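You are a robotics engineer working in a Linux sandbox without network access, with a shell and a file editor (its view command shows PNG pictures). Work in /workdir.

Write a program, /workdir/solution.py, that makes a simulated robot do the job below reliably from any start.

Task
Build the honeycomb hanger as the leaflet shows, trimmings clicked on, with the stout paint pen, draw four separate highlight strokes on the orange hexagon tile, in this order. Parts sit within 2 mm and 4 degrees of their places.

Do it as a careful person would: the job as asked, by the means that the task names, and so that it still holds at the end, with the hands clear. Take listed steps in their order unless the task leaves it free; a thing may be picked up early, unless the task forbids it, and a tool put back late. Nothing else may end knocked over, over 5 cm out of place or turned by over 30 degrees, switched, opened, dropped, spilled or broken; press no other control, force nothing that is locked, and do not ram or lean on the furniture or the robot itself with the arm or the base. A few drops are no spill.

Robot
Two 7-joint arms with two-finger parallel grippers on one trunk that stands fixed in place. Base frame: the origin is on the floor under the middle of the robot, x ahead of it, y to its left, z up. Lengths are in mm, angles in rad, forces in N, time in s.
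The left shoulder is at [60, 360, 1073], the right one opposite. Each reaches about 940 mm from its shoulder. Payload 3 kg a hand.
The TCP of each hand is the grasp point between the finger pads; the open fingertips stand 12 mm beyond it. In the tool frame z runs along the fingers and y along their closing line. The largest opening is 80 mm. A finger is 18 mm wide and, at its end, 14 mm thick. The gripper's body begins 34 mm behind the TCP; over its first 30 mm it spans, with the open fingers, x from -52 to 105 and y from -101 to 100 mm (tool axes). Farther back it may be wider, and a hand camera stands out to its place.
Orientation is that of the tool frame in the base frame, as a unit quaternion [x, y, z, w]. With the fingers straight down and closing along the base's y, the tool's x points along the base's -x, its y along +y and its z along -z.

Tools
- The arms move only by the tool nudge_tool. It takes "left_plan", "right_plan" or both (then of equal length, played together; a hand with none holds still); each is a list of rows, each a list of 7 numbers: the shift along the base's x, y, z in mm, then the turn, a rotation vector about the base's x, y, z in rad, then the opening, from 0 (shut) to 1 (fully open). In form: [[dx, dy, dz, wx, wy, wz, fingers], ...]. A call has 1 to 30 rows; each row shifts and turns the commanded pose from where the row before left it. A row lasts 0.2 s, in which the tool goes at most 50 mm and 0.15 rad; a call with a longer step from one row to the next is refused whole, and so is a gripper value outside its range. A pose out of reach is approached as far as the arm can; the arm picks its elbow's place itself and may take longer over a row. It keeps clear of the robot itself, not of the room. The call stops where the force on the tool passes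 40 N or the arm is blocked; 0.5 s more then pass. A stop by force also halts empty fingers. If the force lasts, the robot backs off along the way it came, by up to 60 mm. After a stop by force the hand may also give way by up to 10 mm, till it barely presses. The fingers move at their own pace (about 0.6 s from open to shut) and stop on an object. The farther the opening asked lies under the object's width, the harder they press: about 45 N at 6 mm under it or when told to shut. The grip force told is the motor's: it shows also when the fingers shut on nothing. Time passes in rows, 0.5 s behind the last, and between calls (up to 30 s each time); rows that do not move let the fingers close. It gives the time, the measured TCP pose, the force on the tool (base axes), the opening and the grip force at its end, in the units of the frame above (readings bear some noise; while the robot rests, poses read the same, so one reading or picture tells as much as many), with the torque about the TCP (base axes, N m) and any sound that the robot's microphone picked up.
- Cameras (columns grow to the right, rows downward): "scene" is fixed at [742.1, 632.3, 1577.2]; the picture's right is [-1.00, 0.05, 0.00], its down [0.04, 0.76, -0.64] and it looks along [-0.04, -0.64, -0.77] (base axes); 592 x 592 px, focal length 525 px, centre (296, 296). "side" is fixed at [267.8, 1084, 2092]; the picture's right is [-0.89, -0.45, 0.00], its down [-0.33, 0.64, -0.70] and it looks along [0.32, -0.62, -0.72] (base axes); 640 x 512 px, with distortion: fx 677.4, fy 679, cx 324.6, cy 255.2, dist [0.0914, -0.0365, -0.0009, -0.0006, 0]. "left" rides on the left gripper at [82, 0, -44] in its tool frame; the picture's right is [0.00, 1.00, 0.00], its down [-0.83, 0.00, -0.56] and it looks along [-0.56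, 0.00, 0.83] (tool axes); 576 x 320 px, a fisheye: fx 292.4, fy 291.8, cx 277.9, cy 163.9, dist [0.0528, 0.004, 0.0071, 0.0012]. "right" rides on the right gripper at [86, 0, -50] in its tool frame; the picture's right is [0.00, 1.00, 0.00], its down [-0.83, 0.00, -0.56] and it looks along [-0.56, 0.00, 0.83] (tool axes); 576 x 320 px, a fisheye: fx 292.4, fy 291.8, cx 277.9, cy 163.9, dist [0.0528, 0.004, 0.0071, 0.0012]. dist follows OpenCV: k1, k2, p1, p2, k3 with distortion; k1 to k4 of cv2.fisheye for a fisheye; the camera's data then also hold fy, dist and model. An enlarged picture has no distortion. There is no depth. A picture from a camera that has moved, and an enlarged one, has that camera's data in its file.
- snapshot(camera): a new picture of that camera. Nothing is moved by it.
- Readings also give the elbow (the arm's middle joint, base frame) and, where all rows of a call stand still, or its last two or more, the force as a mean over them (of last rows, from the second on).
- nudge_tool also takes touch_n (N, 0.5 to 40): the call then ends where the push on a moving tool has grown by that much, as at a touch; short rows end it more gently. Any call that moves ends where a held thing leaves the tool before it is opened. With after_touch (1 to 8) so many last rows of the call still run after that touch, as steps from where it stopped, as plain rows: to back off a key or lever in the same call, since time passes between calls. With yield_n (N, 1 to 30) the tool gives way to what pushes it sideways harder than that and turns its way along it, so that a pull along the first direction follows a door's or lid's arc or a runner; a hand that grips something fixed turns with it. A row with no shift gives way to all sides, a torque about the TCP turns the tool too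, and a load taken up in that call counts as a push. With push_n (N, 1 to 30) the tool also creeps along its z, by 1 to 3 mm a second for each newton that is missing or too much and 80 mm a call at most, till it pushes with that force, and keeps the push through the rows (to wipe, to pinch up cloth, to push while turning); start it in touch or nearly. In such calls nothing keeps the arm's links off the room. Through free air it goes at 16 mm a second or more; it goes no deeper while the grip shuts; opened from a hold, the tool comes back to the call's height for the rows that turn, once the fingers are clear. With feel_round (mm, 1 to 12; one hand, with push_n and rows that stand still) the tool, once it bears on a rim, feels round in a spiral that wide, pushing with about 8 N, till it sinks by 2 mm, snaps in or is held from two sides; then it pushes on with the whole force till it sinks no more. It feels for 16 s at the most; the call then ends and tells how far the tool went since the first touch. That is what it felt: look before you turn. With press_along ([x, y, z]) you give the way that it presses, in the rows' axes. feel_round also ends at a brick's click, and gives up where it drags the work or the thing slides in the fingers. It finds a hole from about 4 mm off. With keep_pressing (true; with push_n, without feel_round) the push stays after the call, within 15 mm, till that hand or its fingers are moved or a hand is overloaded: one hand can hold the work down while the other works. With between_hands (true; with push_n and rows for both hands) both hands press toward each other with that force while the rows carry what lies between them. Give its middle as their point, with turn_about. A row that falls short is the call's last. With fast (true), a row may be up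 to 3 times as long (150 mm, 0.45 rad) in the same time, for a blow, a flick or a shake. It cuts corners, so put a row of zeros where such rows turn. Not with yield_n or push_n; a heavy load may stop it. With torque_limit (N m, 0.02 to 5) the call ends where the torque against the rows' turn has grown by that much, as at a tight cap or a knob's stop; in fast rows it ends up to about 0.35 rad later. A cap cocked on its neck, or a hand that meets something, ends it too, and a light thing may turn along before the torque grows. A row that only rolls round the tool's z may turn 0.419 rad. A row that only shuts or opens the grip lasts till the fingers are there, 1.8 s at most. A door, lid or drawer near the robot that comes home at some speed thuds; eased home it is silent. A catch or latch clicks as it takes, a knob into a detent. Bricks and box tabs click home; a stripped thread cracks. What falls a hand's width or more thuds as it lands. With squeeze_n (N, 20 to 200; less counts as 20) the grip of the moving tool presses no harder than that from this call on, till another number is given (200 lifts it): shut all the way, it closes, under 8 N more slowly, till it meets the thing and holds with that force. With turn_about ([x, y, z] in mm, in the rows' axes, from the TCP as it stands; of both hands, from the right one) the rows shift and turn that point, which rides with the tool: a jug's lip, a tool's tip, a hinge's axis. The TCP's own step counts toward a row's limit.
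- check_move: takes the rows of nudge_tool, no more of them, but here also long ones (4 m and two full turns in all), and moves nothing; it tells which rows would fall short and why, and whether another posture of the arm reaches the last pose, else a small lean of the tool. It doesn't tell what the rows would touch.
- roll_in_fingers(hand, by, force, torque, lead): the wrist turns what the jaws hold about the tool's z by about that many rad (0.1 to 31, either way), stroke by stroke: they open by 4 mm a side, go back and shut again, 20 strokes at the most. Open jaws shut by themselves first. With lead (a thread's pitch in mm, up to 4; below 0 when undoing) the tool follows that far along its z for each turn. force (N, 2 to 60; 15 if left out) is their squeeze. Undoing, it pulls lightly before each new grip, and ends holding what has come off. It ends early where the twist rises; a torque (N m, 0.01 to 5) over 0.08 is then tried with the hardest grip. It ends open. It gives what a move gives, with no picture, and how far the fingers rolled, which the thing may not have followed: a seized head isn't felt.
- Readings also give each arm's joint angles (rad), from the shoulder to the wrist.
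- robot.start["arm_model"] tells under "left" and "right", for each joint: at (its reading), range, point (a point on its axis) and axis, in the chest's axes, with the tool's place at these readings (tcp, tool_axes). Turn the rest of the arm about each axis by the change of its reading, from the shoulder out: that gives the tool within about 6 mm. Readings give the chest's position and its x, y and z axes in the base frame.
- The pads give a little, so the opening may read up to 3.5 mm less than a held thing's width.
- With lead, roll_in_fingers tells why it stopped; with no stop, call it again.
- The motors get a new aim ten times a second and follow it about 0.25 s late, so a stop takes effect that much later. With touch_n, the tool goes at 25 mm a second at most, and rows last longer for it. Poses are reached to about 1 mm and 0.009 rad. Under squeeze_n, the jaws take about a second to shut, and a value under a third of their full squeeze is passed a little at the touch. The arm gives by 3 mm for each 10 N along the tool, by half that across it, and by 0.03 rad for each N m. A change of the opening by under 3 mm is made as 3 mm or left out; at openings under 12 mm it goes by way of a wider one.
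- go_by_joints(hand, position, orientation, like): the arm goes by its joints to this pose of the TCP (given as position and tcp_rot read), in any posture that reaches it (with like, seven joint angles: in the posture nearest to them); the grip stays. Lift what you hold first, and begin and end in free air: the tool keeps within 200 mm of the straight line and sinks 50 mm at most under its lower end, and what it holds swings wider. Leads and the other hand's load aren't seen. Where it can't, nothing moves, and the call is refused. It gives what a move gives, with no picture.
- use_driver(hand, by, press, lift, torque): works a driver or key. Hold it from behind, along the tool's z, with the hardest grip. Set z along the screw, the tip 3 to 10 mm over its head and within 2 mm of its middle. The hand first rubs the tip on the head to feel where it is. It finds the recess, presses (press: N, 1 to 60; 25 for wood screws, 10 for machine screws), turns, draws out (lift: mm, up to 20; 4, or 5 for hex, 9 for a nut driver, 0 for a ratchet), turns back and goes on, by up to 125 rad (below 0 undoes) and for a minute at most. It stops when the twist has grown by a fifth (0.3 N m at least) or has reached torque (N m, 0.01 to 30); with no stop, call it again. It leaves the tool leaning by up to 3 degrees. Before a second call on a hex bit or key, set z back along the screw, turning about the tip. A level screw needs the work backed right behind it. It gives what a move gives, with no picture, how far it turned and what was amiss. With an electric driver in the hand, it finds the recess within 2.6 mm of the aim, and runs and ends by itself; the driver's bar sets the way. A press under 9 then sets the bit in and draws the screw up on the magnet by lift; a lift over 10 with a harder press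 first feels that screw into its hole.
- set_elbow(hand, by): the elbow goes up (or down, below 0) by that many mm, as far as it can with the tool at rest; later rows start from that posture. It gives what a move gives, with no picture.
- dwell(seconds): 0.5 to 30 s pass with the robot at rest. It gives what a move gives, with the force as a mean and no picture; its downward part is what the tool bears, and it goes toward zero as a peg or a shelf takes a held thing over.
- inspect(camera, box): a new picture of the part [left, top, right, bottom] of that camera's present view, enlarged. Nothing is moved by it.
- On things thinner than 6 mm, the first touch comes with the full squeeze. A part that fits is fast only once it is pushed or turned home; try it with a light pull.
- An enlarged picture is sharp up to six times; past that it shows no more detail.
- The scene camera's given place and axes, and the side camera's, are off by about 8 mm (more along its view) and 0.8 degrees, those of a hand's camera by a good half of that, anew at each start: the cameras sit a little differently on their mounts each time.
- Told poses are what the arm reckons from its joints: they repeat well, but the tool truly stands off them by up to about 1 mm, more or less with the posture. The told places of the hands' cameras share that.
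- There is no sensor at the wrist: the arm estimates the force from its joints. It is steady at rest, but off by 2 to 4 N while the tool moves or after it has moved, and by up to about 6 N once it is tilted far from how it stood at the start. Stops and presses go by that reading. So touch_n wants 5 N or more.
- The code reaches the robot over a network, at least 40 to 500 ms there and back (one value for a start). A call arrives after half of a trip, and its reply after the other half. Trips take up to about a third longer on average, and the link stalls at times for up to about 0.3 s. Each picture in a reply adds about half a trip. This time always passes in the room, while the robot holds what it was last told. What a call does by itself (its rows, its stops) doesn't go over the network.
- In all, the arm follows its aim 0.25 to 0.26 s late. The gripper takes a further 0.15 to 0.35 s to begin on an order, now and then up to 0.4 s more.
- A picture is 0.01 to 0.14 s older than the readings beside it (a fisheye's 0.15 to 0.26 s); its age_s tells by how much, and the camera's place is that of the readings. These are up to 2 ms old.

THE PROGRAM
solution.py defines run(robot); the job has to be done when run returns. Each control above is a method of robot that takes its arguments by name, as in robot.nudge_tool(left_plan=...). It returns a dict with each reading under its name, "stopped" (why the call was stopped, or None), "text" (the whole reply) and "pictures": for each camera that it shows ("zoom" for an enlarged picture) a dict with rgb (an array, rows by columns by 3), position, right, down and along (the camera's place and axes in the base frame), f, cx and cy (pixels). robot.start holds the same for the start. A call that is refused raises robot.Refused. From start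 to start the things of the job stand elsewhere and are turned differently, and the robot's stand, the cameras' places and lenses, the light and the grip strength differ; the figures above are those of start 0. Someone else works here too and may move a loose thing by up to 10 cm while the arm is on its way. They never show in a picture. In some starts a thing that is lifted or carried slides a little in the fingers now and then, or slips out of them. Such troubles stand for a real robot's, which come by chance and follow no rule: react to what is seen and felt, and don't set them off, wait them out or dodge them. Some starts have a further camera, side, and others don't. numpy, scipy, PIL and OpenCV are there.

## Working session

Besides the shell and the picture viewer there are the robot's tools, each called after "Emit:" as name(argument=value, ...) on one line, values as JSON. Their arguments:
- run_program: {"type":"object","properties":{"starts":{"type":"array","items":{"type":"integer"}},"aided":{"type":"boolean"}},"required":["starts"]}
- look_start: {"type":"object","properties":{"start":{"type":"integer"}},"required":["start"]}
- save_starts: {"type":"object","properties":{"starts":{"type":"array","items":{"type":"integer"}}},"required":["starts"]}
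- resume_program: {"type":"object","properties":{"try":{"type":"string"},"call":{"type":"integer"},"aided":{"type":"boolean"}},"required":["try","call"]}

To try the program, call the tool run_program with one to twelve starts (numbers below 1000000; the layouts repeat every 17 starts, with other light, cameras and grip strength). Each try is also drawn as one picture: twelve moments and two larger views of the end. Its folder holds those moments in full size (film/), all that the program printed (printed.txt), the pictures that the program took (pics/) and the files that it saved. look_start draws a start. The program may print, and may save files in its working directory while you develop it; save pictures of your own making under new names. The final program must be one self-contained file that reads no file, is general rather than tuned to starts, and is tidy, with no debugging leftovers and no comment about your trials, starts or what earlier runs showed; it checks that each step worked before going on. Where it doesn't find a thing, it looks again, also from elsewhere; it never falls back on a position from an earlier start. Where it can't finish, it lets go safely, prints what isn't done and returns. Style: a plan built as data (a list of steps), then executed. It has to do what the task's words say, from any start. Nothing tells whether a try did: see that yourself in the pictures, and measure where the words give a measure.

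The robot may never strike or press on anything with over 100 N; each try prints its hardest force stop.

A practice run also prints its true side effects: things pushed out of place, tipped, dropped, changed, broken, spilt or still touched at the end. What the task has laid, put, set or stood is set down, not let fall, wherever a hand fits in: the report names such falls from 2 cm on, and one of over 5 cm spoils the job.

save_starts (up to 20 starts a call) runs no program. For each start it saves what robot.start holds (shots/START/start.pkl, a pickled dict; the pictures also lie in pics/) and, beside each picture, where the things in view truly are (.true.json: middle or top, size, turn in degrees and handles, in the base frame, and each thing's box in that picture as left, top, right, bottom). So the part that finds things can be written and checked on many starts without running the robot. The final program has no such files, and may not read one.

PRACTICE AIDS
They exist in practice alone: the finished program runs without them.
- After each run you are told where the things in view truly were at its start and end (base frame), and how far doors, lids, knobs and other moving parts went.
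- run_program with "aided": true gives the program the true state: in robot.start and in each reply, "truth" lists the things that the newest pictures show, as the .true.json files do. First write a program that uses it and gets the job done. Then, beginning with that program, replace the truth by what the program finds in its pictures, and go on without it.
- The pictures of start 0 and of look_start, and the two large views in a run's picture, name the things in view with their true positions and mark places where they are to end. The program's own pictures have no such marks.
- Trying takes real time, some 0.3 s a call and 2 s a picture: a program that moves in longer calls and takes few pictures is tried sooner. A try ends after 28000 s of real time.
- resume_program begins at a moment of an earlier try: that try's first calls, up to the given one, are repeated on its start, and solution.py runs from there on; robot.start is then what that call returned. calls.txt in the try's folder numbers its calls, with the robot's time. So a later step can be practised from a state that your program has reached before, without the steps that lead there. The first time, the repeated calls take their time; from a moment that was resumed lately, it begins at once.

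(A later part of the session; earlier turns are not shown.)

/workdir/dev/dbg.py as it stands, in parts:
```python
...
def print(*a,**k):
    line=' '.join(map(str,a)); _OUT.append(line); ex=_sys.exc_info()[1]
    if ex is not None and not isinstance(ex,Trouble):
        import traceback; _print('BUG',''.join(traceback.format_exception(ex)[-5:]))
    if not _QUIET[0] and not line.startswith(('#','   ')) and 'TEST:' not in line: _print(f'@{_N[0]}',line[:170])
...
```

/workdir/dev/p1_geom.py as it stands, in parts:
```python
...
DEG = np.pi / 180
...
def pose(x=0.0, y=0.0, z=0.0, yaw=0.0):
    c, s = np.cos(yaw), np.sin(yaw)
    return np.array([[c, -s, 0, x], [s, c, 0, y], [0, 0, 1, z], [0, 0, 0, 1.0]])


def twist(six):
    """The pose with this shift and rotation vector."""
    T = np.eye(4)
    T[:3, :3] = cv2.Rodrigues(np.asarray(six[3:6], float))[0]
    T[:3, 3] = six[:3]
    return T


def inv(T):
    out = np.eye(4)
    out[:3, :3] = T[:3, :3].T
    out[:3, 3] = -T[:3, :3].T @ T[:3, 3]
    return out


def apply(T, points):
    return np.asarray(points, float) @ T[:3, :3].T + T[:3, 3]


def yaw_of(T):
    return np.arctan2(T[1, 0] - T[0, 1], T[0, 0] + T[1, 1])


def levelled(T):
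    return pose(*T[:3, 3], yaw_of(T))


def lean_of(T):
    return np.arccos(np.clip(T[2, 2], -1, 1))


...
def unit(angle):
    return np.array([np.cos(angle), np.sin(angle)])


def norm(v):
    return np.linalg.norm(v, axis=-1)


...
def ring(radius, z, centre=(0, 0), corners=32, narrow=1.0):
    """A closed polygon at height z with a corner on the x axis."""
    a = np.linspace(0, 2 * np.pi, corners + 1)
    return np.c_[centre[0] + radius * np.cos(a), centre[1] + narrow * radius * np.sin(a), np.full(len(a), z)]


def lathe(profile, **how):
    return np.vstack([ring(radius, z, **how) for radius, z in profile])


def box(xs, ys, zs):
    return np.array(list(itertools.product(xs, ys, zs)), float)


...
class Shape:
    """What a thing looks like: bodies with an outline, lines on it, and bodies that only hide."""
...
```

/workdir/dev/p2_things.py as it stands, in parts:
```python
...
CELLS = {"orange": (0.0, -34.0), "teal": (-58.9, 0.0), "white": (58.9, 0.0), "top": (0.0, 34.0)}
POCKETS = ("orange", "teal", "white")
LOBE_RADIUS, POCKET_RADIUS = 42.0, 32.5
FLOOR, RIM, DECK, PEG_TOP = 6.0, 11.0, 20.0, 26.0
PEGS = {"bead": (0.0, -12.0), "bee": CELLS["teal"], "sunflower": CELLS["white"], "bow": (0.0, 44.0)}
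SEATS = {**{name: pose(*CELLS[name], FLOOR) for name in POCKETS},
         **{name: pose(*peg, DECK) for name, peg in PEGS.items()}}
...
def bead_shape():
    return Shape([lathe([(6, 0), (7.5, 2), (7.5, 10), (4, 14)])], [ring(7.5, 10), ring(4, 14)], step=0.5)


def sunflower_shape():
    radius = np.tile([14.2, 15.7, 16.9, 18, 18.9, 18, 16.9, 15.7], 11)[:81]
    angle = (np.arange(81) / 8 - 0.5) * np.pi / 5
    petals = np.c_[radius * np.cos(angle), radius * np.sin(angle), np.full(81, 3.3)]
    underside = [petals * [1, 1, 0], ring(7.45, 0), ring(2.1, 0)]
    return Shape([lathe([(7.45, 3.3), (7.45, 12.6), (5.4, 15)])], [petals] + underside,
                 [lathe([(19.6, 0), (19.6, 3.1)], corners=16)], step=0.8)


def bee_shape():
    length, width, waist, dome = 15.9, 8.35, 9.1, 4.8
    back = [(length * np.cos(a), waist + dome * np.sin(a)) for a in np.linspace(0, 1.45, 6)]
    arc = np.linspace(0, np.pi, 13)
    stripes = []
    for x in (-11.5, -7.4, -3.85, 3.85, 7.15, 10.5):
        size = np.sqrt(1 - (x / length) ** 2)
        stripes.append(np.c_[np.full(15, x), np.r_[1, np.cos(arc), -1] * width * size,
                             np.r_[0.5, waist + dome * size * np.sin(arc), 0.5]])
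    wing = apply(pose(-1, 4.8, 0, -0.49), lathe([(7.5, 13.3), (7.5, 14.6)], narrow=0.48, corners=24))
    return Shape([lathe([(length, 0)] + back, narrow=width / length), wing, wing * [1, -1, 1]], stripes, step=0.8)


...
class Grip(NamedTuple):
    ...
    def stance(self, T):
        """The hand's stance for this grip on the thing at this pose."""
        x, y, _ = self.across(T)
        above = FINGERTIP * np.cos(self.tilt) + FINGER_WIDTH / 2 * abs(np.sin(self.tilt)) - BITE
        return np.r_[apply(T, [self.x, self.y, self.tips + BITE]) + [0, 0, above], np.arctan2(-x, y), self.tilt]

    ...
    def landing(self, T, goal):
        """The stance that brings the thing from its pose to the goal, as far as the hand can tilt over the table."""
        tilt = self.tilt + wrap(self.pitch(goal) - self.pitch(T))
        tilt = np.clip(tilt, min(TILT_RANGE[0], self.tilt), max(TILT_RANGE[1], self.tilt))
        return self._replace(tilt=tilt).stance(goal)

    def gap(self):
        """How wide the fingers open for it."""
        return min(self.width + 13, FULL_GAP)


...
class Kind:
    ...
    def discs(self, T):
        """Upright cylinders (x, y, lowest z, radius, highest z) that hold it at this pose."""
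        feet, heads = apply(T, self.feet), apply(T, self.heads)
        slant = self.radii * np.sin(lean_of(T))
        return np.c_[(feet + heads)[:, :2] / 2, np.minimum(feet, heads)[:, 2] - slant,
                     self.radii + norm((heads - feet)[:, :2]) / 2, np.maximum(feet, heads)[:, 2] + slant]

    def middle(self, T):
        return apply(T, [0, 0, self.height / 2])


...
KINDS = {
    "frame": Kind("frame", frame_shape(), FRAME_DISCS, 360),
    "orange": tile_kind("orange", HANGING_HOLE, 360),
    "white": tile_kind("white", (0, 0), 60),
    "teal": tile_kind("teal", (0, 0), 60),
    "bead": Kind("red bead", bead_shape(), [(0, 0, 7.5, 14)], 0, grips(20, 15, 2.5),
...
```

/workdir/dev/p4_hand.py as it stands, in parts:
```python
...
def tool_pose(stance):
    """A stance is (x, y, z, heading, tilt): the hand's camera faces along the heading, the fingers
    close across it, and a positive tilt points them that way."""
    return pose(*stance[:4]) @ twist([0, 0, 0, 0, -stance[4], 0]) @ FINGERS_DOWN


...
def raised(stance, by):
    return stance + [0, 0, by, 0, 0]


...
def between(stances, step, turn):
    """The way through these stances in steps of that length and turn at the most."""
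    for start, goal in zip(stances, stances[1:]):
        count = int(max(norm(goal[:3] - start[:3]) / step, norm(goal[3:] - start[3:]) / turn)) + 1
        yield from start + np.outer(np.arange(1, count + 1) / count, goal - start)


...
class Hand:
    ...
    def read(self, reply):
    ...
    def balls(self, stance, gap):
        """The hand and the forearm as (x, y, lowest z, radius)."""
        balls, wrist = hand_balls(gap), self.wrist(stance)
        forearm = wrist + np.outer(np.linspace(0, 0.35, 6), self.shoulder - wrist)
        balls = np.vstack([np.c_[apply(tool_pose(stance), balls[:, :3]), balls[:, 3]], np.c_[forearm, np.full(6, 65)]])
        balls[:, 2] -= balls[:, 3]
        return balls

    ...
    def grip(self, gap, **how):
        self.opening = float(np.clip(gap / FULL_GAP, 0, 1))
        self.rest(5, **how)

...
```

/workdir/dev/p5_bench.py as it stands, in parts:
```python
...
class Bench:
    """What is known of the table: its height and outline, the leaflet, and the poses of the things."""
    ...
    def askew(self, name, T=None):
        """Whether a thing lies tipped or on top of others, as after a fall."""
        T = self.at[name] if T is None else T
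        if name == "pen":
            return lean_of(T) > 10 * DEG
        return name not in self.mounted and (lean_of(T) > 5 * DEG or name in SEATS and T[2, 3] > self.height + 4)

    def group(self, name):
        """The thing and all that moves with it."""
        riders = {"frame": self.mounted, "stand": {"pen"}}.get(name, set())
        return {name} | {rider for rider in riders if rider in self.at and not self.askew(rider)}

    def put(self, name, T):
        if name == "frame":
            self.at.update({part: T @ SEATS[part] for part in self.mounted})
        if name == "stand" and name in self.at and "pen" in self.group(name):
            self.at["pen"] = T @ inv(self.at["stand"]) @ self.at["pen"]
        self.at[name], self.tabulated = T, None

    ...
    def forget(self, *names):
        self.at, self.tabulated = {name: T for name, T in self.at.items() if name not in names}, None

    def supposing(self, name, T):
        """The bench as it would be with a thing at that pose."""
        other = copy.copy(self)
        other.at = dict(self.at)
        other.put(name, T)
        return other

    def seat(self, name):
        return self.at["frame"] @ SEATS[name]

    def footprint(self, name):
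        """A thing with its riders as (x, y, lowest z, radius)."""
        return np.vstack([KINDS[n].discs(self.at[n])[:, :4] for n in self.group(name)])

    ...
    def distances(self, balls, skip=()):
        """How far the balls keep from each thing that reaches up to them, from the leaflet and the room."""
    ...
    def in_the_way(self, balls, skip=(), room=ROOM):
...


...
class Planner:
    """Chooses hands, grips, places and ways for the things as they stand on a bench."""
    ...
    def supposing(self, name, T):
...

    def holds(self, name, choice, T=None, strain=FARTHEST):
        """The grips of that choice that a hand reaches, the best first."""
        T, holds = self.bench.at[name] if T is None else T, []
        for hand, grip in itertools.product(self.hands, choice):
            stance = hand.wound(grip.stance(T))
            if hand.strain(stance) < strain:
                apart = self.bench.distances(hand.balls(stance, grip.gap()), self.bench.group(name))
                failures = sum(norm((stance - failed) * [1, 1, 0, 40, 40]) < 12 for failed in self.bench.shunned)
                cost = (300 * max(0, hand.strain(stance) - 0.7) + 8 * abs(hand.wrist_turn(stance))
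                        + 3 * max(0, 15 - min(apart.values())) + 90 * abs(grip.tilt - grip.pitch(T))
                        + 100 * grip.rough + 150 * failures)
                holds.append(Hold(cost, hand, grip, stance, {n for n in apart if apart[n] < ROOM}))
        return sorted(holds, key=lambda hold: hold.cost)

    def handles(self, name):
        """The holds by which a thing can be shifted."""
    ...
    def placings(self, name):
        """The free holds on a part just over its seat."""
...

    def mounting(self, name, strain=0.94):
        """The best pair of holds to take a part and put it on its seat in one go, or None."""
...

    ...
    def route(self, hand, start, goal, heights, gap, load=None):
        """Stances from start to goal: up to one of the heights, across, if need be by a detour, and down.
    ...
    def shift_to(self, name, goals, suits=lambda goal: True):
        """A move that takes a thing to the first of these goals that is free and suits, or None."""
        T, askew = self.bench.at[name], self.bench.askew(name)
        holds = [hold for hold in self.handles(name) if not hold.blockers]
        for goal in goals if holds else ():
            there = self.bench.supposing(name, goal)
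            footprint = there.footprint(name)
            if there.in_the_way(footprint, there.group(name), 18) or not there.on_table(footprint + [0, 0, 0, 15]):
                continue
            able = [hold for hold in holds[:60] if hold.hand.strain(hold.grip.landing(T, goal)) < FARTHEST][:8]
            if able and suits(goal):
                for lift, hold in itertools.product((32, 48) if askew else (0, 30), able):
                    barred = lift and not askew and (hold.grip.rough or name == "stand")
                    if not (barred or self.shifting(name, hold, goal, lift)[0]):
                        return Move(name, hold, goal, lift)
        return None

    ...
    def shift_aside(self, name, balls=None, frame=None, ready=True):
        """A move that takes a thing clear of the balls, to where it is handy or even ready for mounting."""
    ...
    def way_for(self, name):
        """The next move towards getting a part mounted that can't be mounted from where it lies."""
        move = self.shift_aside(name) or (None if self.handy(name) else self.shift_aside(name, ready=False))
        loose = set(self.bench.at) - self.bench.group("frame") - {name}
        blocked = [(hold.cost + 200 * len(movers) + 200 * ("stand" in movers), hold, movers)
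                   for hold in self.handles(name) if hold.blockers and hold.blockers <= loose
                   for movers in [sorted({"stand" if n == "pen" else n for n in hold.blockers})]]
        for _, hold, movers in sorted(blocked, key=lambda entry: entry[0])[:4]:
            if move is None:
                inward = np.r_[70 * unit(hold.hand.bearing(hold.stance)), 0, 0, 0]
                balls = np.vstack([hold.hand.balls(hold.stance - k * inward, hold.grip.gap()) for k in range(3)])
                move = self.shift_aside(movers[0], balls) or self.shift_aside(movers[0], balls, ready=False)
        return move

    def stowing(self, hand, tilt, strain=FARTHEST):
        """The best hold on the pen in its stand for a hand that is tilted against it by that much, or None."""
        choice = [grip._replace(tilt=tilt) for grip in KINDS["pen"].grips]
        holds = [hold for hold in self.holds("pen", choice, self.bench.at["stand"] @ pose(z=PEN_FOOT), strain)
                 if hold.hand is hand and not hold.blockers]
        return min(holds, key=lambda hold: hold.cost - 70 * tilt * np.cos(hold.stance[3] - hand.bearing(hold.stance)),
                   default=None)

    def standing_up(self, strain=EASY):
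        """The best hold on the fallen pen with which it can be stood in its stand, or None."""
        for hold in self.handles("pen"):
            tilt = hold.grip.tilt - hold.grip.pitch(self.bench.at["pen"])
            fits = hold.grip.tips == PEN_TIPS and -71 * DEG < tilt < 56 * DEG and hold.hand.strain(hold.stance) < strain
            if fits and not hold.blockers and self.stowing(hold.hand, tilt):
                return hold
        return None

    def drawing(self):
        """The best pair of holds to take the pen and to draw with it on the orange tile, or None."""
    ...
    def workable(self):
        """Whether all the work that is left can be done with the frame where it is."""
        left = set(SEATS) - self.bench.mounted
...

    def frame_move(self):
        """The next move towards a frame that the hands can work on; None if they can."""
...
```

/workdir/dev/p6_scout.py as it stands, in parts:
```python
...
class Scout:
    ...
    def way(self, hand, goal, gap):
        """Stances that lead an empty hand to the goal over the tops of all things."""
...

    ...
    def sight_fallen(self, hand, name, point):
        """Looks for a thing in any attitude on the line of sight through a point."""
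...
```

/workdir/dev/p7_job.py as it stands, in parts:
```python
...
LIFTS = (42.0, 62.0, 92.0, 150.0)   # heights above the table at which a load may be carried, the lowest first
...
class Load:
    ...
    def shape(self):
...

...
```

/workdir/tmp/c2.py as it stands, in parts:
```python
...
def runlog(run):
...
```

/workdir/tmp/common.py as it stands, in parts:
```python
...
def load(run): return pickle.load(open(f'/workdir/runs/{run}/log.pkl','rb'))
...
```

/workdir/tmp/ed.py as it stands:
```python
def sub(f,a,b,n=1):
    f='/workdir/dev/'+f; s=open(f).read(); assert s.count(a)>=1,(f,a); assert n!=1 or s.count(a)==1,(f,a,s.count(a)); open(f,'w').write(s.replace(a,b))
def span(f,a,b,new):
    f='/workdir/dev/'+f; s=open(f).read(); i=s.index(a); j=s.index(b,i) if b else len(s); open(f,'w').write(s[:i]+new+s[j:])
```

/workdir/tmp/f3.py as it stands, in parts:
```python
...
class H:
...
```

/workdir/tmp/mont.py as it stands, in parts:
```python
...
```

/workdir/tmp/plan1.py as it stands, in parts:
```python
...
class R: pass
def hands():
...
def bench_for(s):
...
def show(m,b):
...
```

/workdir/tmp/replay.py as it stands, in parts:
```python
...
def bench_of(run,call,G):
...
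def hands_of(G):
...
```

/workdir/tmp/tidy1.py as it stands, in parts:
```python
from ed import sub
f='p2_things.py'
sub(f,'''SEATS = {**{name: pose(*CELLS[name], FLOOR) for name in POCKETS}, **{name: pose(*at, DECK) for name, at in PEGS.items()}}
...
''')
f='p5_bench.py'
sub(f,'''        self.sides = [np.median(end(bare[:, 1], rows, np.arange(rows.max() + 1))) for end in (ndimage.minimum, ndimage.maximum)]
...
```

View /workdir/tmp/a.png

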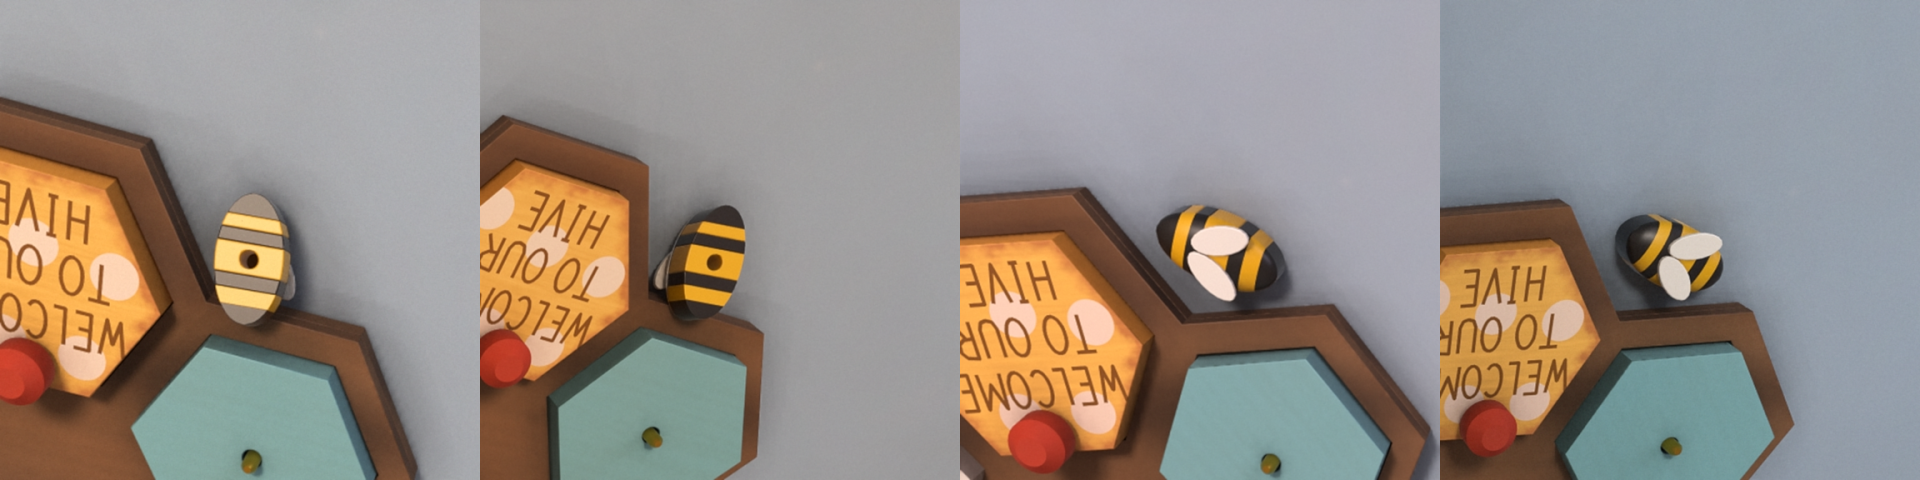

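```bash
cd /workdir/tmp; cat > e1.py <<'EOF'
from ed import sub
f='p2_things.py'
sub(f,'''    return Shape([lathe([(6, 0), (7.5, 2), (7.5, 10), (4, 14)])], [ring(7.5, 10), ring(4, 14)], step=0.5)
''','''    lines = [ring(7.5, 10), ring(4, 14), ring(BORE, 0)]
    return Shape([lathe([(6, 0), (7.5, 2), (7.5, 10), (4, 14)])], lines, step=0.5)
''')
sub(f,'ring(7.45, 0), ring(2.1, 0)]','ring(7.45, 0), ring(BORE, 0)]')
sub(f,'''FLOOR, RIM, DECK, PEG_TOP = 6.0, 11.0, 20.0, 26.0
''','''FLOOR, RIM, DECK, PEG_TOP = 6.0, 11.0, 20.0, 26.0
BORE = 2.1                              # the radius of the hole under a trimming
''')
sub(f,'''    stripes = []
    for x in (-11.5''','''    lines = 2 * [ring(BORE, 0)]
    for x in (-11.5''')
sub(f,'''        stripes.append(np.c_[np.full(15, x), np.r_[1, np.cos(arc), -1] * width * size,
                             np.r_[0.5, waist + dome * size * np.sin(arc), 0.5]])
''','''        lines.append(np.c_[np.full(15, x), np.r_[1, np.cos(arc), -1] * width * size,
                           np.r_[0.5, waist + dome * size * np.sin(arc), 0.5]])
        lines.append(box([x], [-0.9 * width * size, 0.9 * width * size], [0]))
''')
sub(f,'wing, wing * [1, -1, 1]], stripes, step=0.8)','wing, wing * [1, -1, 1]], lines, step=0.8)')
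EOF
python3 e1.py; cat f3.py; cat s1.py
```

```text
from c2 import *
import sys,time
class H:
    def __init__(s,v): s.v=v
    def camera(s): return s.v.camera
    def look(s,p): return s.v
def redo(run,call):
    v,e=view_at(run,call); S=Scout.__new__(Scout); S.bench=Bench(740); S.bench.leaflet=(pose(1500,0,740),100); S.bench.sides=[-2000,2000]
    S.bench.at={k:T for k,T in e['at'].items() if k!=e['name']}; q=[]; n=S.note
    S.note=lambda name,f,least: (q.append(f),n(name,f,least))[1]
    t=time.time(); ok=S.sight_fallen(H(v),e['name'],e['point']); T=S.bench.at.get(e['name'],q[0].pose); tr=e['truth']
    print(run,call,e['name'],ok,'q%.2f'%q[0].quality,KINDS[e['name']].middle(T),'lean %.0f'%(lean_of(T)/DEG),'true',tr and (tr['centre'],tr['tilt']),'%.1fs'%(time.time()-t))
    return overlay(v,[(KINDS[e['name']].shape,q[0].pose)],380)
if __name__=='__main__':
    ims=[]
    for a in sys.argv[1:]:
        run,calls=a.split(':'); ims+=[redo(run,int(c)) for c in calls.split(',')]
    save(ims)
from c2 import *
import time
for run in ['027_start42','028_start17','028_start22','028_start26','028_start33']:
    L,T=runlog(run); last={}; n=0
    for i,e in enumerate(L):
        if e['tag'].startswith('overlook'):
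            last[e['hand']]=e['call']
            if i+1<len(L) and 'point' in L[i+1] and L[i+1]['truth'] and e['call']<345:
                f=L[i+1]; name=f['name']; v,_=view_at(run,e['call']); c=Chart(v,740); tr=np.array(f['truth']['centre'])
                t=time.time(); ps=list(c.strays(name,(),{k:x for k,x in f['at'].items() if k!=name},tr+[30,30,0]))
                sh=v.on_plane(v.pixels(tr),740)
                print(run,e['call'],name,'tilt',f['truth'].get('tilt'),'vis',v.shows(tr[None])[0],[int(norm(p-sh)) for p in ps],'%.1fs'%(time.time()-t))
        if 'point' in e and e['pose'] is not None and e['call']<420:
            v,_=view_at(run,e['call']); c=Chart(view_at(run,last[e['hand']])[0],740); name=e['name']
            mask = np.zeros(v.rgb.shape[:2], np.uint8)
            cv2.fillConvexPoly(mask, cv2.convexHull(v.pixels(apply(e['pose'], KINDS[name].shape.points)).astype(np.int32)), 1)
            col=nearest_colours(np.log(v.rgb[mask > 0] + 8.0) - c.table_tone)
            print('     fit',e['call'],e['tag'].split('<')[-1],name,'lean %d'%(lean_of(e['pose'])/DEG),'miss',e['truth'] and int(norm(KINDS[name].middle(e['pose'])-e['truth']['centre'])),c.bears_out(v,name,e['pose']),{k:round(float((col==j).mean()),2) for j,k in enumerate(PALETTE) if (col==j).mean()>.02})
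```

```bash
cd /workdir/tmp; python3 - <<'EOF'
s=open('f3.py').read()
s=s.replace("t=time.time(); ok=S.sight_fallen(H(v)","h=H(v); S.table_tones={h:0}; S.fallen=set(); globals()['tinted']=lambda *a:True; import c2; c2.tinted=lambda *a:True\n    t=time.time(); ok=S.sight_fallen(h")
open('f3.py','w').write(s)
EOF
grep -h FALLEN ../runs/038_start5/debug.txt | cut -c1-190 | tail -9; python3 f3.py 038_start5:290,294,298,301,309,312 038_start8:341,345
```

```text
#237 L87 FALLEN pick_out_stray<search<attempt r sunflower at [ 638. -169.  741.] mid [ 637.9 -169.2  748.1] yaw-2 lean0 true ([639.0, -169.0, 747.0], -38.0, 0, [740.0, 755.0]) 0.2s
#290 L104 FALLEN pick_out_stray<search<attempt l bee at [665.  42. 740.] mid [660.8  42.9 752.8] yaw167 lean23 true ([661.0, 42.0, 749.0], 170.0, 157, [736.0, 762.0]) 24.9s
#294 L106 FALLEN pick_out_stray<search<attempt r bee at [663.  47. 740.] mid [660.6  42.5 749.5] yaw1 lean157 true ([661.0, 42.0, 749.0], 170.0, 157, [736.0, 762.0]) 23.3s
#298 L108 FALLEN pick_out_stray<search<attempt l bee at [662.  43. 740.] mid [658.7  43.2 747.9] yaw171 lean0 true ([661.0, 42.0, 749.0], 170.0, 157, [736.0, 762.0]) 25.0s
#301 L110 FALLEN pick_out_stray<search<attempt l bee at [665.  40. 740.] mid [662.1  42.9 751.8] yaw-11 lean157 true ([661.0, 42.0, 749.0], 170.0, 157, [736.0, 762.0]) 19.4s
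#305 L112 FALLEN pick_out_stray<search<attempt r bee at [662.  43. 740.] False true ([661.0, 42.0, 749.0], 170.0, 157, [736.0, 762.0]) 0.1s
#306 L113 FALLEN pick_out_stray<search<attempt r bee at [747.  27. 740.] False true ([661.0, 42.0, 749.0], 170.0, 157, [736.0, 762.0]) 16.9s
#309 L115 FALLEN pick_out_stray<search<attempt r bee at [663.  45. 740.] mid [661.2  40.6 749.4] yaw-4 lean158 true ([661.0, 42.0, 749.0], 170.0, 157, [736.0, 762.0]) 16.3s
#312 L117 FALLEN pick_out_stray<search<attempt r bee at [663.  46. 740.] mid [660.7  41.1 749.4] yaw-6 lean158 true ([661.0, 42.0, 749.0], 170.0, 157, [736.0, 762.0]) 18.0s
038_start5 290 bee True q0.88 [662.76  43.36 748.92] lean 158 true ([661.0, 42.0, 749.0], 157) 23.9s
038_start5 294 bee True q0.91 [660.5   42.21 749.97] lean 157 true ([661.0, 42.0, 749.0], 157) 20.5s
038_start5 298 bee True q0.86 [660.9   41.67 754.58] lean 156 true ([661.0, 42.0, 749.0], 157) 19.4s
038_start5 301 bee True q0.83 [662.5  42.4 749.5] lean 157 true ([661.0, 42.0, 749.0], 157) 24.1s
038_start5 309 bee True q0.90 [661.29  40.81 749.03] lean 157 true ([661.0, 42.0, 749.0], 157) 30.2s
038_start5 312 bee True q0.91 [660.86  41.31 749.  ] lean 157 true ([661.0, 42.0, 749.0], 157) 26.6s
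038_start8 341 bee True q0.93 [625.24  29.57 747.5 ] lean 0 true ([624.0, 30.0, 747.0], 0) 0.6s
038_start8 345 bee True q0.93 [624.83  31.05 747.5 ] lean 0 true ([624.0, 30.0, 747.0], 0) 0.5s
```

View /workdir/tmp/a.png

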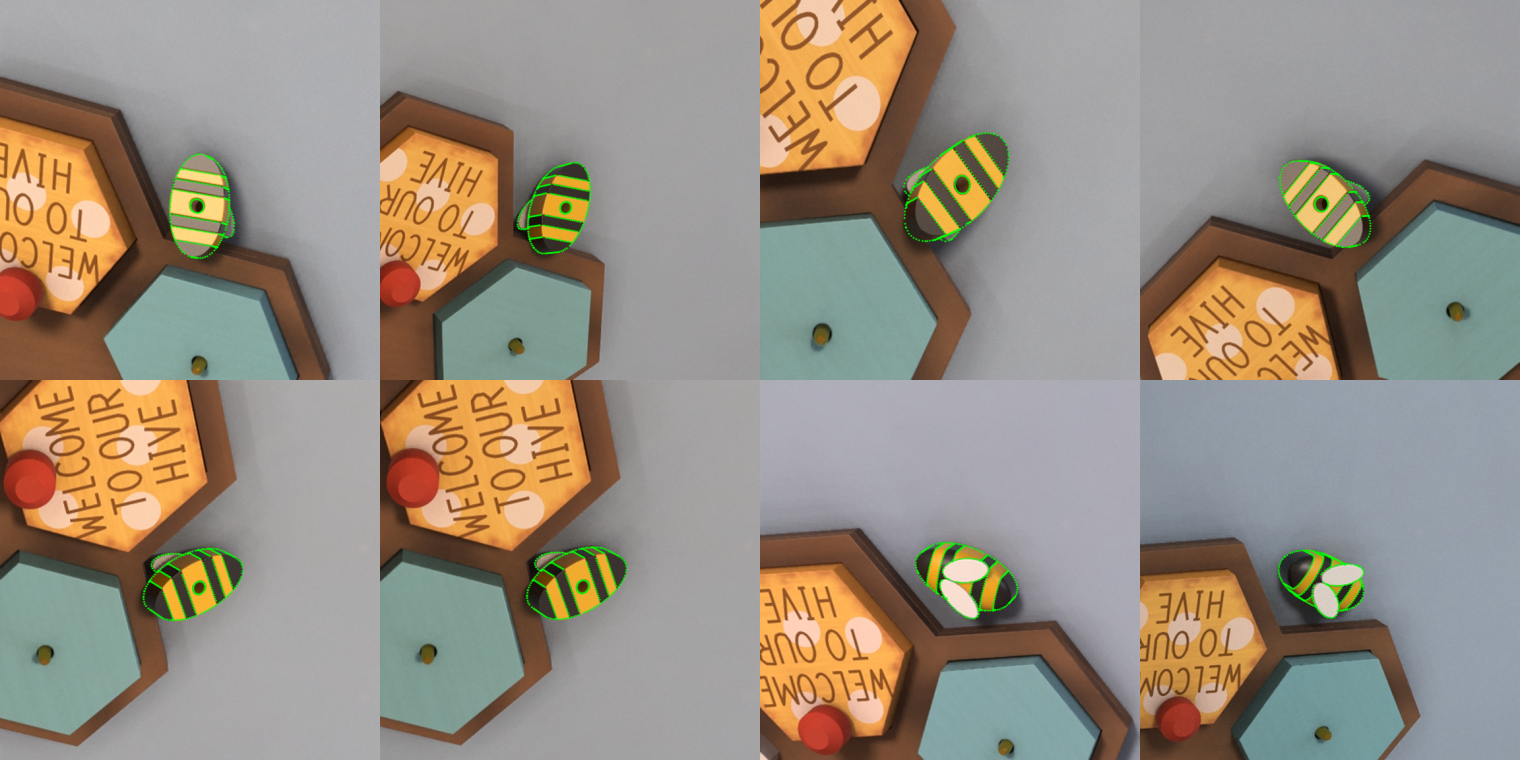

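```bash
cd /workdir/tmp; cat > e2.py <<'EOF'
from ed import sub
f='p5_bench.py'
sub(f,'''        T, holds = self.bench.at[name] if T is None else T, []
''','''        T, holds = self.bench.at[name] if T is None else T, []
        own = self.bench.group(name) - (set(PEGS) if name == "frame" else set())
''')
sub(f,'''self.bench.distances(hand.balls(stance, grip.gap()), self.bench.group(name))
                failures''','''self.bench.distances(hand.balls(stance, grip.gap()), own)
                failures''')
sub(f,'''barred = lift and not askew and (hold.grip.rough or name == "stand")''','''barred = lift and not askew and (hold.grip.rough or name in ("stand", "frame"))''')
sub(f,'''                move = self.shift_aside(movers[0], balls) or self.shift_aside(movers[0], balls, ready=False)
        return move
''','''                move = self.shift_aside(movers[0], balls) or self.shift_aside(movers[0], balls, ready=False)
        return move or self.frame_away(name)

    def frame_away(self, name):
        """A move that draws the frame back from a thing which lies too close to it for the fingers, or None."""
        if not self.bench.in_the_way(self.bench.footprint(name), room=30) & self.bench.group("frame"):
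            return None

        def suits(goal):
            there = self.supposing("frame", goal)
            crowded = there.bench.in_the_way(there.bench.footprint(name), room=32) & there.bench.group("frame")
            return not crowded and (not strict or there.workable())

        T = self.bench.at["frame"]
        goals = [pose(*far * unit(side * DEG)) @ T for far in range(35, 111, 15) for side in range(0, 360, 20)]
        for strict in (True, False):
            move = self.shift_to("frame", goals, suits)
            if move:
                return move
        return None
''')
EOF
python3 e2.py; cat plan1.py; python3 - <<'EOF'
from c2 import *
from replay import *
import time
for run,call in (('038_start8',341),('038_start5',294)):
    b=bench_of(run,call+1,globals()); 
    L,_=runlog(run); b.put('bee',[e for e in L if e['call']==call][0]['pose']); P=Planner(hands_of(globals()),b)
    t=time.time(); m=P.way_for('bee'); print(m and (m.name,m.hold.hand.side,m.hold.grip,m.goal[:3,3]-b.at['frame'][:3,3],m.lift),time.time()-t)
EOF
```

```text
from common import *
import time
class R: pass
def hands():
    r=R(); r.start=pickle.load(open('/workdir/shots/0/start.pkl','rb')); return [Hand(r,s) for s in('left','right')]
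def bench_for(s):
    f=f'/workdir/tmp/bench{s%17}.pkl'; b=Bench(740)
    if os.path.exists(f): b.outline,b.sides,b.leaflet=pickle.load(open(f,'rb'))
    else:
        b.lay_out([Chart(mkview(e),740) for e in load(SURV[s%17][1])]); pickle.dump((b.outline,b.sides,b.leaflet),open(f,'wb'))
    for k,T in truth(s).items(): b.at[k]=T
    return b
def show(m,b):
    A=b.at[m.name]; return '%s[%s h%d t%d%s lift%d] (%d,%d)->(%d,%d) turn %d'%(m.name,m.hold.hand.side[0],wrap(m.hold.stance[3])/DEG,m.hold.grip.tilt/DEG,' ROUGH'*m.hold.grip.rough,m.lift,*A[:2,3],*m.goal[:2,3],wrap(yaw_of(m.goal)-yaw_of(A))/DEG)
def simulate(b,H,say=print):
    P=Planner(H,b); n=0
    for _ in range(8):
        m=P.frame_move()
        if m is None: break
        say('   ',show(m,b)); b.put(m.name,m.goal); n+=1
        if m.name=='frame': break
    for k in ('orange','white','teal','bead','sunflower','bee','bow'):
        for _ in range(6):
            pair=P.mounting(k)
            if pair: break
            m=P.way_for(k)
            if m is None: raise Trouble('stuck at '+k)
            say('   ',show(m,b)); b.put(m.name,m.goal); n+=1
        else: raise Trouble('loop at '+k)
        a,c=pair; load_=(k,inv(tool_pose(a.stance))@b.at[k]); lift=42
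        b.forget(k); rt=P.route(a.hand,a.stance,raised(c.stance,lift-SEATS[k][2,3]),a.stance[2]+np.array(LIFTS),a.grip.width,load_)
        if rt[0][2]>a.stance[2]+50: say('      carry',k,'high',int(rt[0][2]-a.stance[2]))
        b.put(k,b.seat(k)); b.mounted=b.mounted|{k}
    assert P.drawing()
    return n
if __name__=='__main__':
    H=hands()
    for s in range(17):
        b=bench_for(s); t=time.time()
        near=-b.outline[np.argmin(b.outline[:,0])][2]*-1
        print(s,'near %d'%near,'sides',np.round(b.sides),'leaflet',b.leaflet[0][:2,3].round(),round(yaw_of(b.leaflet[0])/DEG),round(b.leaflet[1]))
        try: simulate(b,H)
        except Trouble as e: print('   FAIL',e)
        print('    %.1fs'%(time.time()-t))
('frame', 'right', Grip(heading=3.141592653589793, width=55.3, tips=13.0, x=58.9, y=0.0, tilt=0.0, rough=False), array([ 32.89, -11.97,   0.  ]), 0) 0.6852951049804688
('frame', 'right', Grip(heading=3.141592653589793, width=55.3, tips=13.0, x=58.9, y=0.0, tilt=0.0, rough=False), array([ 25. , -43.3,   0. ]), 0) 0.5532529354095459
```

```bash
cd /workdir/tmp; cat > mc.py <<'EOF'
"""mc.py SEED N [names]: drops parts along their ways, lets them settle on a height map, and runs the planner."""
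from plan1 import *
import sys,copy,collections
from scipy.spatial.transform import Rotation
def inhex(p,c,r):
    q=p[:,:2]-c; return np.max([abs(q@unit(a*DEG)) for a in (30,90,150)],axis=0)<r*.866
def height(b,pts,skip):
    h=np.zeros(len(pts)); p=apply(inv(b.at['frame']),pts)
    for n,c in CELLS.items(): h[inhex(p,c,42)]=RIM
    for n in POCKETS: h[inhex(p,CELLS[n],32.5)]=DECK if n in b.mounted else FLOOR
    h[norm(p[:,:2]-PEGS['bow'])<9]=DECK; h[(norm(p[:,:2]-(0,88))<22)&(h<9)]=6
    for c in PEGS.values(): h[norm(p[:,:2]-c)<2.2]=25
    h+=740
    for n,T in b.at.items():
        if n not in('frame',skip) and not (n in POCKETS and n in b.mounted) and norm(T[:2,3]-pts[0,:2])<200:
            for x,y,lo,r,top in KINDS[n].discs(T):
                m=norm(pts[:,:2]-(x,y))<r; h[m]=np.maximum(h[m],top)
    return h
def cloud(name):
    out=[]; rng=np.random.default_rng(0)
    for s in KINDS[name].shape.solids:
        tri=s.points[s.hull.simplices]; A=norm(np.cross(tri[:,1]-tri[:,0],tri[:,2]-tri[:,0]))/2
        k=rng.choice(len(A),int(A.sum()/7)+5,p=A/A.sum()); w=rng.dirichlet([1,1,1],len(k)); out+=[np.einsum('nk,nkj->nj',w,tri[k]),s.points[s.hull.vertices]]
    return np.vstack(out)
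CL={n:cloud(n) for n in KINDS if n not in('frame','stand')}
COM={n:np.array([0,0,{'sunflower':4,'pen':66,'bee':6,'bead':6.5,'bow':6}.get(n,7)]) for n in CL}
def settle(b,name,T,rng,slide=.25):
    pts=CL[name]-COM[name]; R=T[:3,:3].copy(); c=apply(T,COM[name]); size=norm(pts).max()
    def z(R,xy):
        q=pts@R.T; q[:,:2]+=xy; return np.max(height(b,q,name)-q[:,2])
    best=z(R,c[:2]); xy=c[:2].copy()
    for i in range(700):
        s=rng.choice([.1,.4,1.2]); d=rng.normal(size=2)*s*(rng.random()<.6); w=np.r_[rng.normal(size=2),rng.normal()*.3]*s/size*1.5
        R2=Rotation.from_rotvec(w).as_matrix()@R; z2=z(R2,xy+d)
        if z2+slide*norm(d)*.3<best: best,R,xy=z2,R2,xy+d
    out=np.eye(4); out[:3,:3]=R; out[:3,3]=np.r_[xy,best]-R@COM[name]
    return levelled(out) if lean_of(out)<5*DEG else out
def clone(b):
    o=copy.copy(b); o.at=dict(b.at); o.tabulated=None; return o
def rescue(b,H,name,rng,say):
    P=Planner(H,b)
    for n in range(12):
        if name!='pen' and not b.askew(name) and not P.placings(name):
            for _ in range(6):
                m=P.frame_move()
                if m is None: break
                say('    F '+show(m,b)); b.put(m.name,m.goal)
                if m.name=='frame': break
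        if (P.standing_up() if name=='pen' else P.mounting(name)): return n
        m=P.way_for(name)
        if m is None: return 'stuck'
        say('    '+show(m,b)+' lean %d z %d'%(lean_of(b.at[name])/DEG,KINDS[name].middle(b.at[name])[2]-740))
        if m.name=='frame':
            c=KINDS[name].middle(b.at[name]); rides=height(b,c[None],name)[0]>741
            if rides: b.put(name,m.goal@inv(b.at['frame'])@b.at[name])
            b.put('frame',m.goal); b.put(name,settle(b,name,b.at[name],rng))
        elif b.askew(m.name):
            T=tool_pose(m.hold.grip.landing(b.at[m.name],m.goal))@inv(tool_pose(m.hold.stance))@b.at[m.name]; b.put(m.name,settle(b,m.name,T,rng))
        else: b.put(m.name,m.goal)
    return 'loop'
def stages(s,H):
    f=f'/workdir/tmp/stages{s}.pkl'
    if not os.path.exists(f):
        b=bench_for(s); P=Planner(H,b); out={}
        for _ in range(8):
            m=P.frame_move()
            if m is None: break
            b.put(m.name,m.goal)
            if m.name=='frame': break
        for k in ('orange','white','teal','bead','sunflower','bee','bow'):
            while not (pair:=P.mounting(k)): m=P.way_for(k); b.put(m.name,m.goal)
            a,c=pair; held=inv(tool_pose(a.stance))@b.at[k]; b.forget(k)
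            rt=P.route(a.hand,a.stance,raised(c.stance,35-SEATS[k][2,3]),a.stance[2]+np.array(LIFTS),a.grip.width,(k,held))
            out[k]=(dict(vars(clone(b))),[tool_pose(x)@held for x in between([a.stance]+rt,10,.1)]); b.put(k,b.seat(k)); b.mounted=b.mounted|{k}
        a,c=P.drawing(); held=inv(tool_pose(a.stance))@b.at['pen']; b.forget('pen')
        rt=P.route(a.hand,raised(a.stance,51),raised(c.stance,24),a.stance[2]-9+np.array(LIFTS),16,('pen',held))
        out['pen']=(dict(vars(clone(b))),[tool_pose(x)@held for x in between(rt,10,.1)]); pickle.dump(out,open(f,'wb'))
    return pickle.load(open(f,'rb'))
def case(seed,H,names):
    rng=np.random.default_rng(seed); s=int(rng.integers(17)); name=names[rng.integers(len(names))]; st,way=stages(s,H)[name]
    b=Bench(740); vars(b).update(st); b=clone(b); b.shunned=[]
    T=way[int(len(way)*(1-rng.random()**2*.7-1e-6))]; T=pose(*rng.normal(size=2)*6)@T@pose(yaw=rng.normal()*.3)
    if name=='pen': T=pose(*T[:3,3],rng.random()*7)@twist([0,0,0,90*DEG,0,0])@pose(z=-rng.uniform(0,40))
    elif name in('bead','bee','sunflower') and rng.random()<.3: T=T@twist([0,0,0,rng.choice([90,-90,180])*DEG,0,0])
    b.put(name,settle(b,name,T,rng)); return s,name,b,rng
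if __name__=='__main__':
    H=hands(); names=sys.argv[3:] or list(CL); tally=collections.Counter()
    for seed in range(int(sys.argv[1]),int(sys.argv[1])+int(sys.argv[2])):
        s,name,b,rng=case(seed,H,names); T=b.at[name]; c=KINDS[name].middle(T); loc=apply(inv(b.at['frame']),c); log=[]; t=time.time()
        try: r=rescue(b,H,name,rng,log.append)
        except Trouble as e: r=str(e)
        tally[name,r if isinstance(r,str) else 'ok']+=1
        if isinstance(r,str) or r>5: print(seed,'L',s,name,c.round(),'in frame',loc.round(),'lean %d'%(lean_of(T)/DEG),'->',r,len(log),'%.0fs'%(time.time()-t),flush=True)
    print(sorted(tally.items()))
EOF
head -20 common.py | cut -c1-200; export OMP_NUM_THREADS=1; timeout 560 python3 -c "
from mc import *
H=hands()
for s in range(17): stages(s,H)
print('ok')"
```

```text
import pickle,sys,cv2,numpy as np,glob,os
sys.path.insert(0,'/workdir/tmp'); sys.path.insert(0,'/workdir')
from mont import mont
src=''.join(open(f).read() for f in sorted(glob.glob('/workdir/dev/p[0-9]*_*.py')))
exec(compile(src,'src','exec'),globals())
def mkview(e,corr=None):
    v=View(dict(rgb=e['rgb'],f=e['f'],cx=e['centre'][0]+.5,cy=e['centre'][1]+.5),e['told'],e['correction'] if corr is None else corr,[(finger_shape(e['gap']),e['tool'])])
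    v.tool=e['tool']; v.mount=e['mount']; v.hand=e['hand']; v.tag=e['tag']; v.gap=e['gap']
    return v
def load(run): return pickle.load(open(f'/workdir/runs/{run}/log.pkl','rb'))
LAY=pickle.load(open('/workdir/tmp/layouts.pkl','rb'))
NAMES={'honeycomb frame':'frame','teal hexagon tile':'teal','orange hexagon tile':'orange','white hexagon tile':'white','red bead':'bead','small sunflower':'sunflower','gingham bow':'bow','resin bee':
def truth(start):
    out={}
    for n,t in LAY[start%17].items():
        T=pose(t['centre'][0],t['centre'][1],t['foot_top_z'][0],t['yaw']*DEG); k=NAMES[n]
        if k=='frame': T=T@pose(0,-19.3)
        if k=='bow': T=T@pose(0,11.7)
        out[k]=T
    if 'stand' not in out: out['stand']=out['pen'].copy(); out['stand'][2,3]=740
ok
```

```bash
cd /workdir/tmp; export OMP_NUM_THREADS=1 OPENBLAS_NUM_THREADS=1; (timeout 560 python3 mc.py 0 60 > m0.txt 2>&1 & timeout 560 python3 mc.py 100 60 > m1.txt 2>&1; wait); cat m0.txt m1.txt | cut -c1-330
```

```text
16 L 9 sunflower [704. -41. 769.] in frame [73.  2. 29.] lean 139 -> loop 12 16s
33 L 14 bead [685.  87. 758.] in frame [-15.   7.  18.] lean 0 -> stuck 2 2s
48 L 2 bead [761. 108. 747.] in frame [-54.  45.   7.] lean 90 -> loop 12 8s
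59 L 13 sunflower [ 611. -186.  748.] in frame [116. 174.   8.] lean 180 -> loop 12 19s
[(('bead', 'loop'), 1), (('bead', 'ok'), 4), (('bead', 'stuck'), 1), (('bee', 'ok'), 11), (('bow', 'ok'), 10), (('orange', 'ok'), 5), (('pen', 'ok'), 6), (('sunflower', 'loop'), 2), (('sunflower', 'ok'), 5), (('teal', 'ok'), 9), (('white', 'ok'), 6)]
105 L 4 bee [771. 310. 747.] in frame [ 39. 191.   7.] lean 180 -> loop 12 8s
107 L 1 bee [683. 130. 749.] in frame [-108.   19.    9.] lean 89 -> stuck 0 1s
115 L 10 bee [740.  -6. 749.] in frame [-46. -60.   9.] lean 89 -> stuck 0 1s
139 L 7 bead [706.  45. 758.] in frame [ 6.  3. 18.] lean 0 -> stuck 0 1s
147 L 0 pen [753. -58. 755.] in frame [-12.  82.  15.] lean 96 -> stuck 0 1s
151 L 12 bead [659. -19. 758.] in frame [-6.  2. 18.] lean 90 -> stuck 0 1s
158 L 7 pen [ 833. -114.  748.] in frame [-182.  -75.    8.] lean 89 -> stuck 0 0s
[(('bead', 'ok'), 3), (('bead', 'stuck'), 2), (('bee', 'loop'), 1), (('bee', 'ok'), 8), (('bee', 'stuck'), 2), (('bow', 'ok'), 11), (('orange', 'ok'), 7), (('pen', 'ok'), 9), (('pen', 'stuck'), 2), (('sunflower', 'ok'), 5), (('teal', 'ok'), 3), (('white', 'ok'), 7)]
```

```bash
cd /workdir/tmp; export OMP_NUM_THREADS=1 OPENBLAS_NUM_THREADS=1; cat > mc1.py <<'EOF'
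from mc import *
H=hands()
names=[a for a in sys.argv[1:] if not a.isdigit()] or list(CL)
for seed in map(int,filter(str.isdigit,sys.argv[1:])):
    s,name,b,rng=case(seed,H,names); print('==',seed,name,{k:tuple(T[:2,3].round().astype(int).tolist()) for k,T in b.at.items() if k not in b.mounted}, 'fyaw %d'%(yaw_of(b.at['frame'])/DEG)); log=[]
    try: r=rescue(b,H,name,rng,log.append)
    except Trouble as e: r=str(e)
    print('\n'.join(log[:7])); print(r)
    if r=='stuck':
        P=Planner(H,b); print(' handles',collections.Counter(tuple(sorted(h.blockers)) for h in P.handles(name)).most_common(5)); print(' frame handles',collections.Counter(tuple(sorted(h.blockers)) for h in P.handles('frame')).most_common(5))
EOF
python3 mc1.py 16 48 59 105 107 115 147 158
```

```text
== 16 sunflower {'frame': (665, 20), 'bow': (914, -231), 'bee': (641, 337), 'pen': (748, -247), 'stand': (748, -247), 'sunflower': (699, -42)} fyaw -59
    sunflower[r h19 t0 ROUGH lift32] (699,-41)->(735,-100) turn 0 lean 139 z 29
    sunflower[r h-10 t0 ROUGH lift32] (734,-100)->(735,-100) turn 0 lean 139 z 9
    sunflower[r h-11 t0 ROUGH lift32] (736,-99)->(760,-100) turn 0 lean 139 z 9
    sunflower[r h63 t0 ROUGH lift32] (760,-103)->(760,-100) turn 0 lean 139 z 9
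    sunflower[r h53 t0 ROUGH lift32] (761,-98)->(760,-100) turn 0 lean 139 z 9
    sunflower[r h23 t0 ROUGH lift32] (760,-95)->(760,-100) turn 0 lean 139 z 9
    sunflower[r h-8 t0 ROUGH lift32] (759,-98)->(760,-100) turn 0 lean 139 z 9
loop
== 48 bead {'frame': (710, 60), 'sunflower': (697, 207), 'bow': (654, -127), 'bee': (682, 296), 'pen': (781, -257), 'stand': (780, -257), 'bead': (754, 108)} fyaw -97
    frame[r h83 t0 lift0] (710,60)->(663,42) turn 0 lean 90 z 7
    bead[l h1 t0 ROUGH lift32] (753,108)->(760,150) turn 0 lean 89 z 7
    bead[l h3 t0 ROUGH lift32] (755,149)->(760,150) turn 0 lean 90 z 7
    bead[l h-14 t0 ROUGH lift32] (756,153)->(760,150) turn 0 lean 90 z 7
    bead[l h-10 t0 ROUGH lift32] (754,150)->(760,150) turn 0 lean 89 z 7
    bead[l h-23 t0 ROUGH lift32] (753,152)->(760,150) turn 0 lean 89 z 7
    bead[l h-22 t0 ROUGH lift32] (754,153)->(760,150) turn 0 lean 90 z 7
loop
== 59 sunflower {'frame': (650, 20), 'bow': (722, -121), 'bee': (804, 261), 'pen': (764, -249), 'stand': (763, -250), 'sunflower': (611, -186)} fyaw -157
    sunflower[l h-159 t-44 ROUGH lift32] (611,-185)->(610,-175) turn 0 lean 180 z 7
    sunflower[r h150 t-44 ROUGH lift32] (610,-175)->(610,-175) turn 0 lean 180 z 7
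    sunflower[r h126 t-44 ROUGH lift32] (610,-174)->(610,-175) turn 0 lean 180 z 7
    sunflower[r h99 t-44 ROUGH lift32] (610,-174)->(610,-175) turn 0 lean 180 z 7
    sunflower[l h-159 t-44 ROUGH lift32] (610,-175)->(610,-175) turn 0 lean 180 z 7
    sunflower[r h99 t-44 ROUGH lift32] (610,-175)->(610,-175) turn 0 lean 180 z 7
    sunflower[r h131 t-44 ROUGH lift32] (610,-174)->(610,-175) turn 0 lean 180 z 7
loop
== 105 bee {'frame': (725, 120), 'bow': (618, -49), 'pen': (697, -262), 'stand': (696, -262), 'bee': (771, 310)} fyaw -2
    bee[l h-153 t-44 ROUGH lift32] (770,309)->(760,300) turn 0 lean 180 z 7
    bee[l h-90 t-37 ROUGH lift32] (760,299)->(785,300) turn 0 lean 180 z 7
    bee[l h-154 t-37 ROUGH lift32] (784,299)->(785,300) turn 0 lean 179 z 7
    bee[l h-51 t20 ROUGH lift32] (787,306)->(785,300) turn 0 lean 179 z 7
    bee[l h-14 t0 ROUGH lift32] (789,301)->(785,300) turn 0 lean 89 z 8
    bee[l h-22 t0 ROUGH lift32] (781,300)->(785,300) turn 0 lean 89 z 8
    bee[l h-31 t0 ROUGH lift32] (782,302)->(785,300) turn 0 lean 89 z 8
loop
== 107 bee {'frame': (680, 20), 'bow': (699, -123), 'pen': (816, -307), 'stand': (816, -308), 'bee': (691, 131)} fyaw -82

stuck
 handles [(('frame', 'teal'), 32), (('bead', 'frame', 'teal'), 10)]
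 frame handles [((), 61), (('sunflower',), 12), (('bee',), 11), (('bead',), 1), (('bead', 'sunflower'), 1)]
== 115 bee {'frame': (665, 0), 'bow': (900, -76), 'pen': (792, -377), 'stand': (791, -378), 'bee': (746, -1)} fyaw 123

stuck
 handles [(('frame', 'orange'), 24), (('bead', 'frame', 'orange', 'sunflower', 'teal'), 8), (('frame', 'orange', 'teal'), 4), (('bead', 'frame', 'orange', 'sunflower'), 4)]
 frame handles [((), 69), (('bee', 'sunflower'), 9), (('bee',), 7), (('bead', 'bee', 'sunflower'), 2), (('bead',), 1)]
== 147 pen {'frame': (680, -20), 'stand': (690, -202), 'pen': (700, -90)} fyaw -126

stuck
 handles []
 frame handles [((), 33), (('bow',), 24), (('sunflower',), 10), (('pen',), 8), (('bow', 'pen'), 4)]
== 158 pen {'frame': (710, 40), 'stand': (831, -305), 'pen': (796, -63)} fyaw 106

stuck
 handles []
 frame handles [((), 32), (('bow',), 29), (('sunflower',), 6), (('bead', 'bow', 'sunflower'), 2), (('bow', 'sunflower'), 2)]
```

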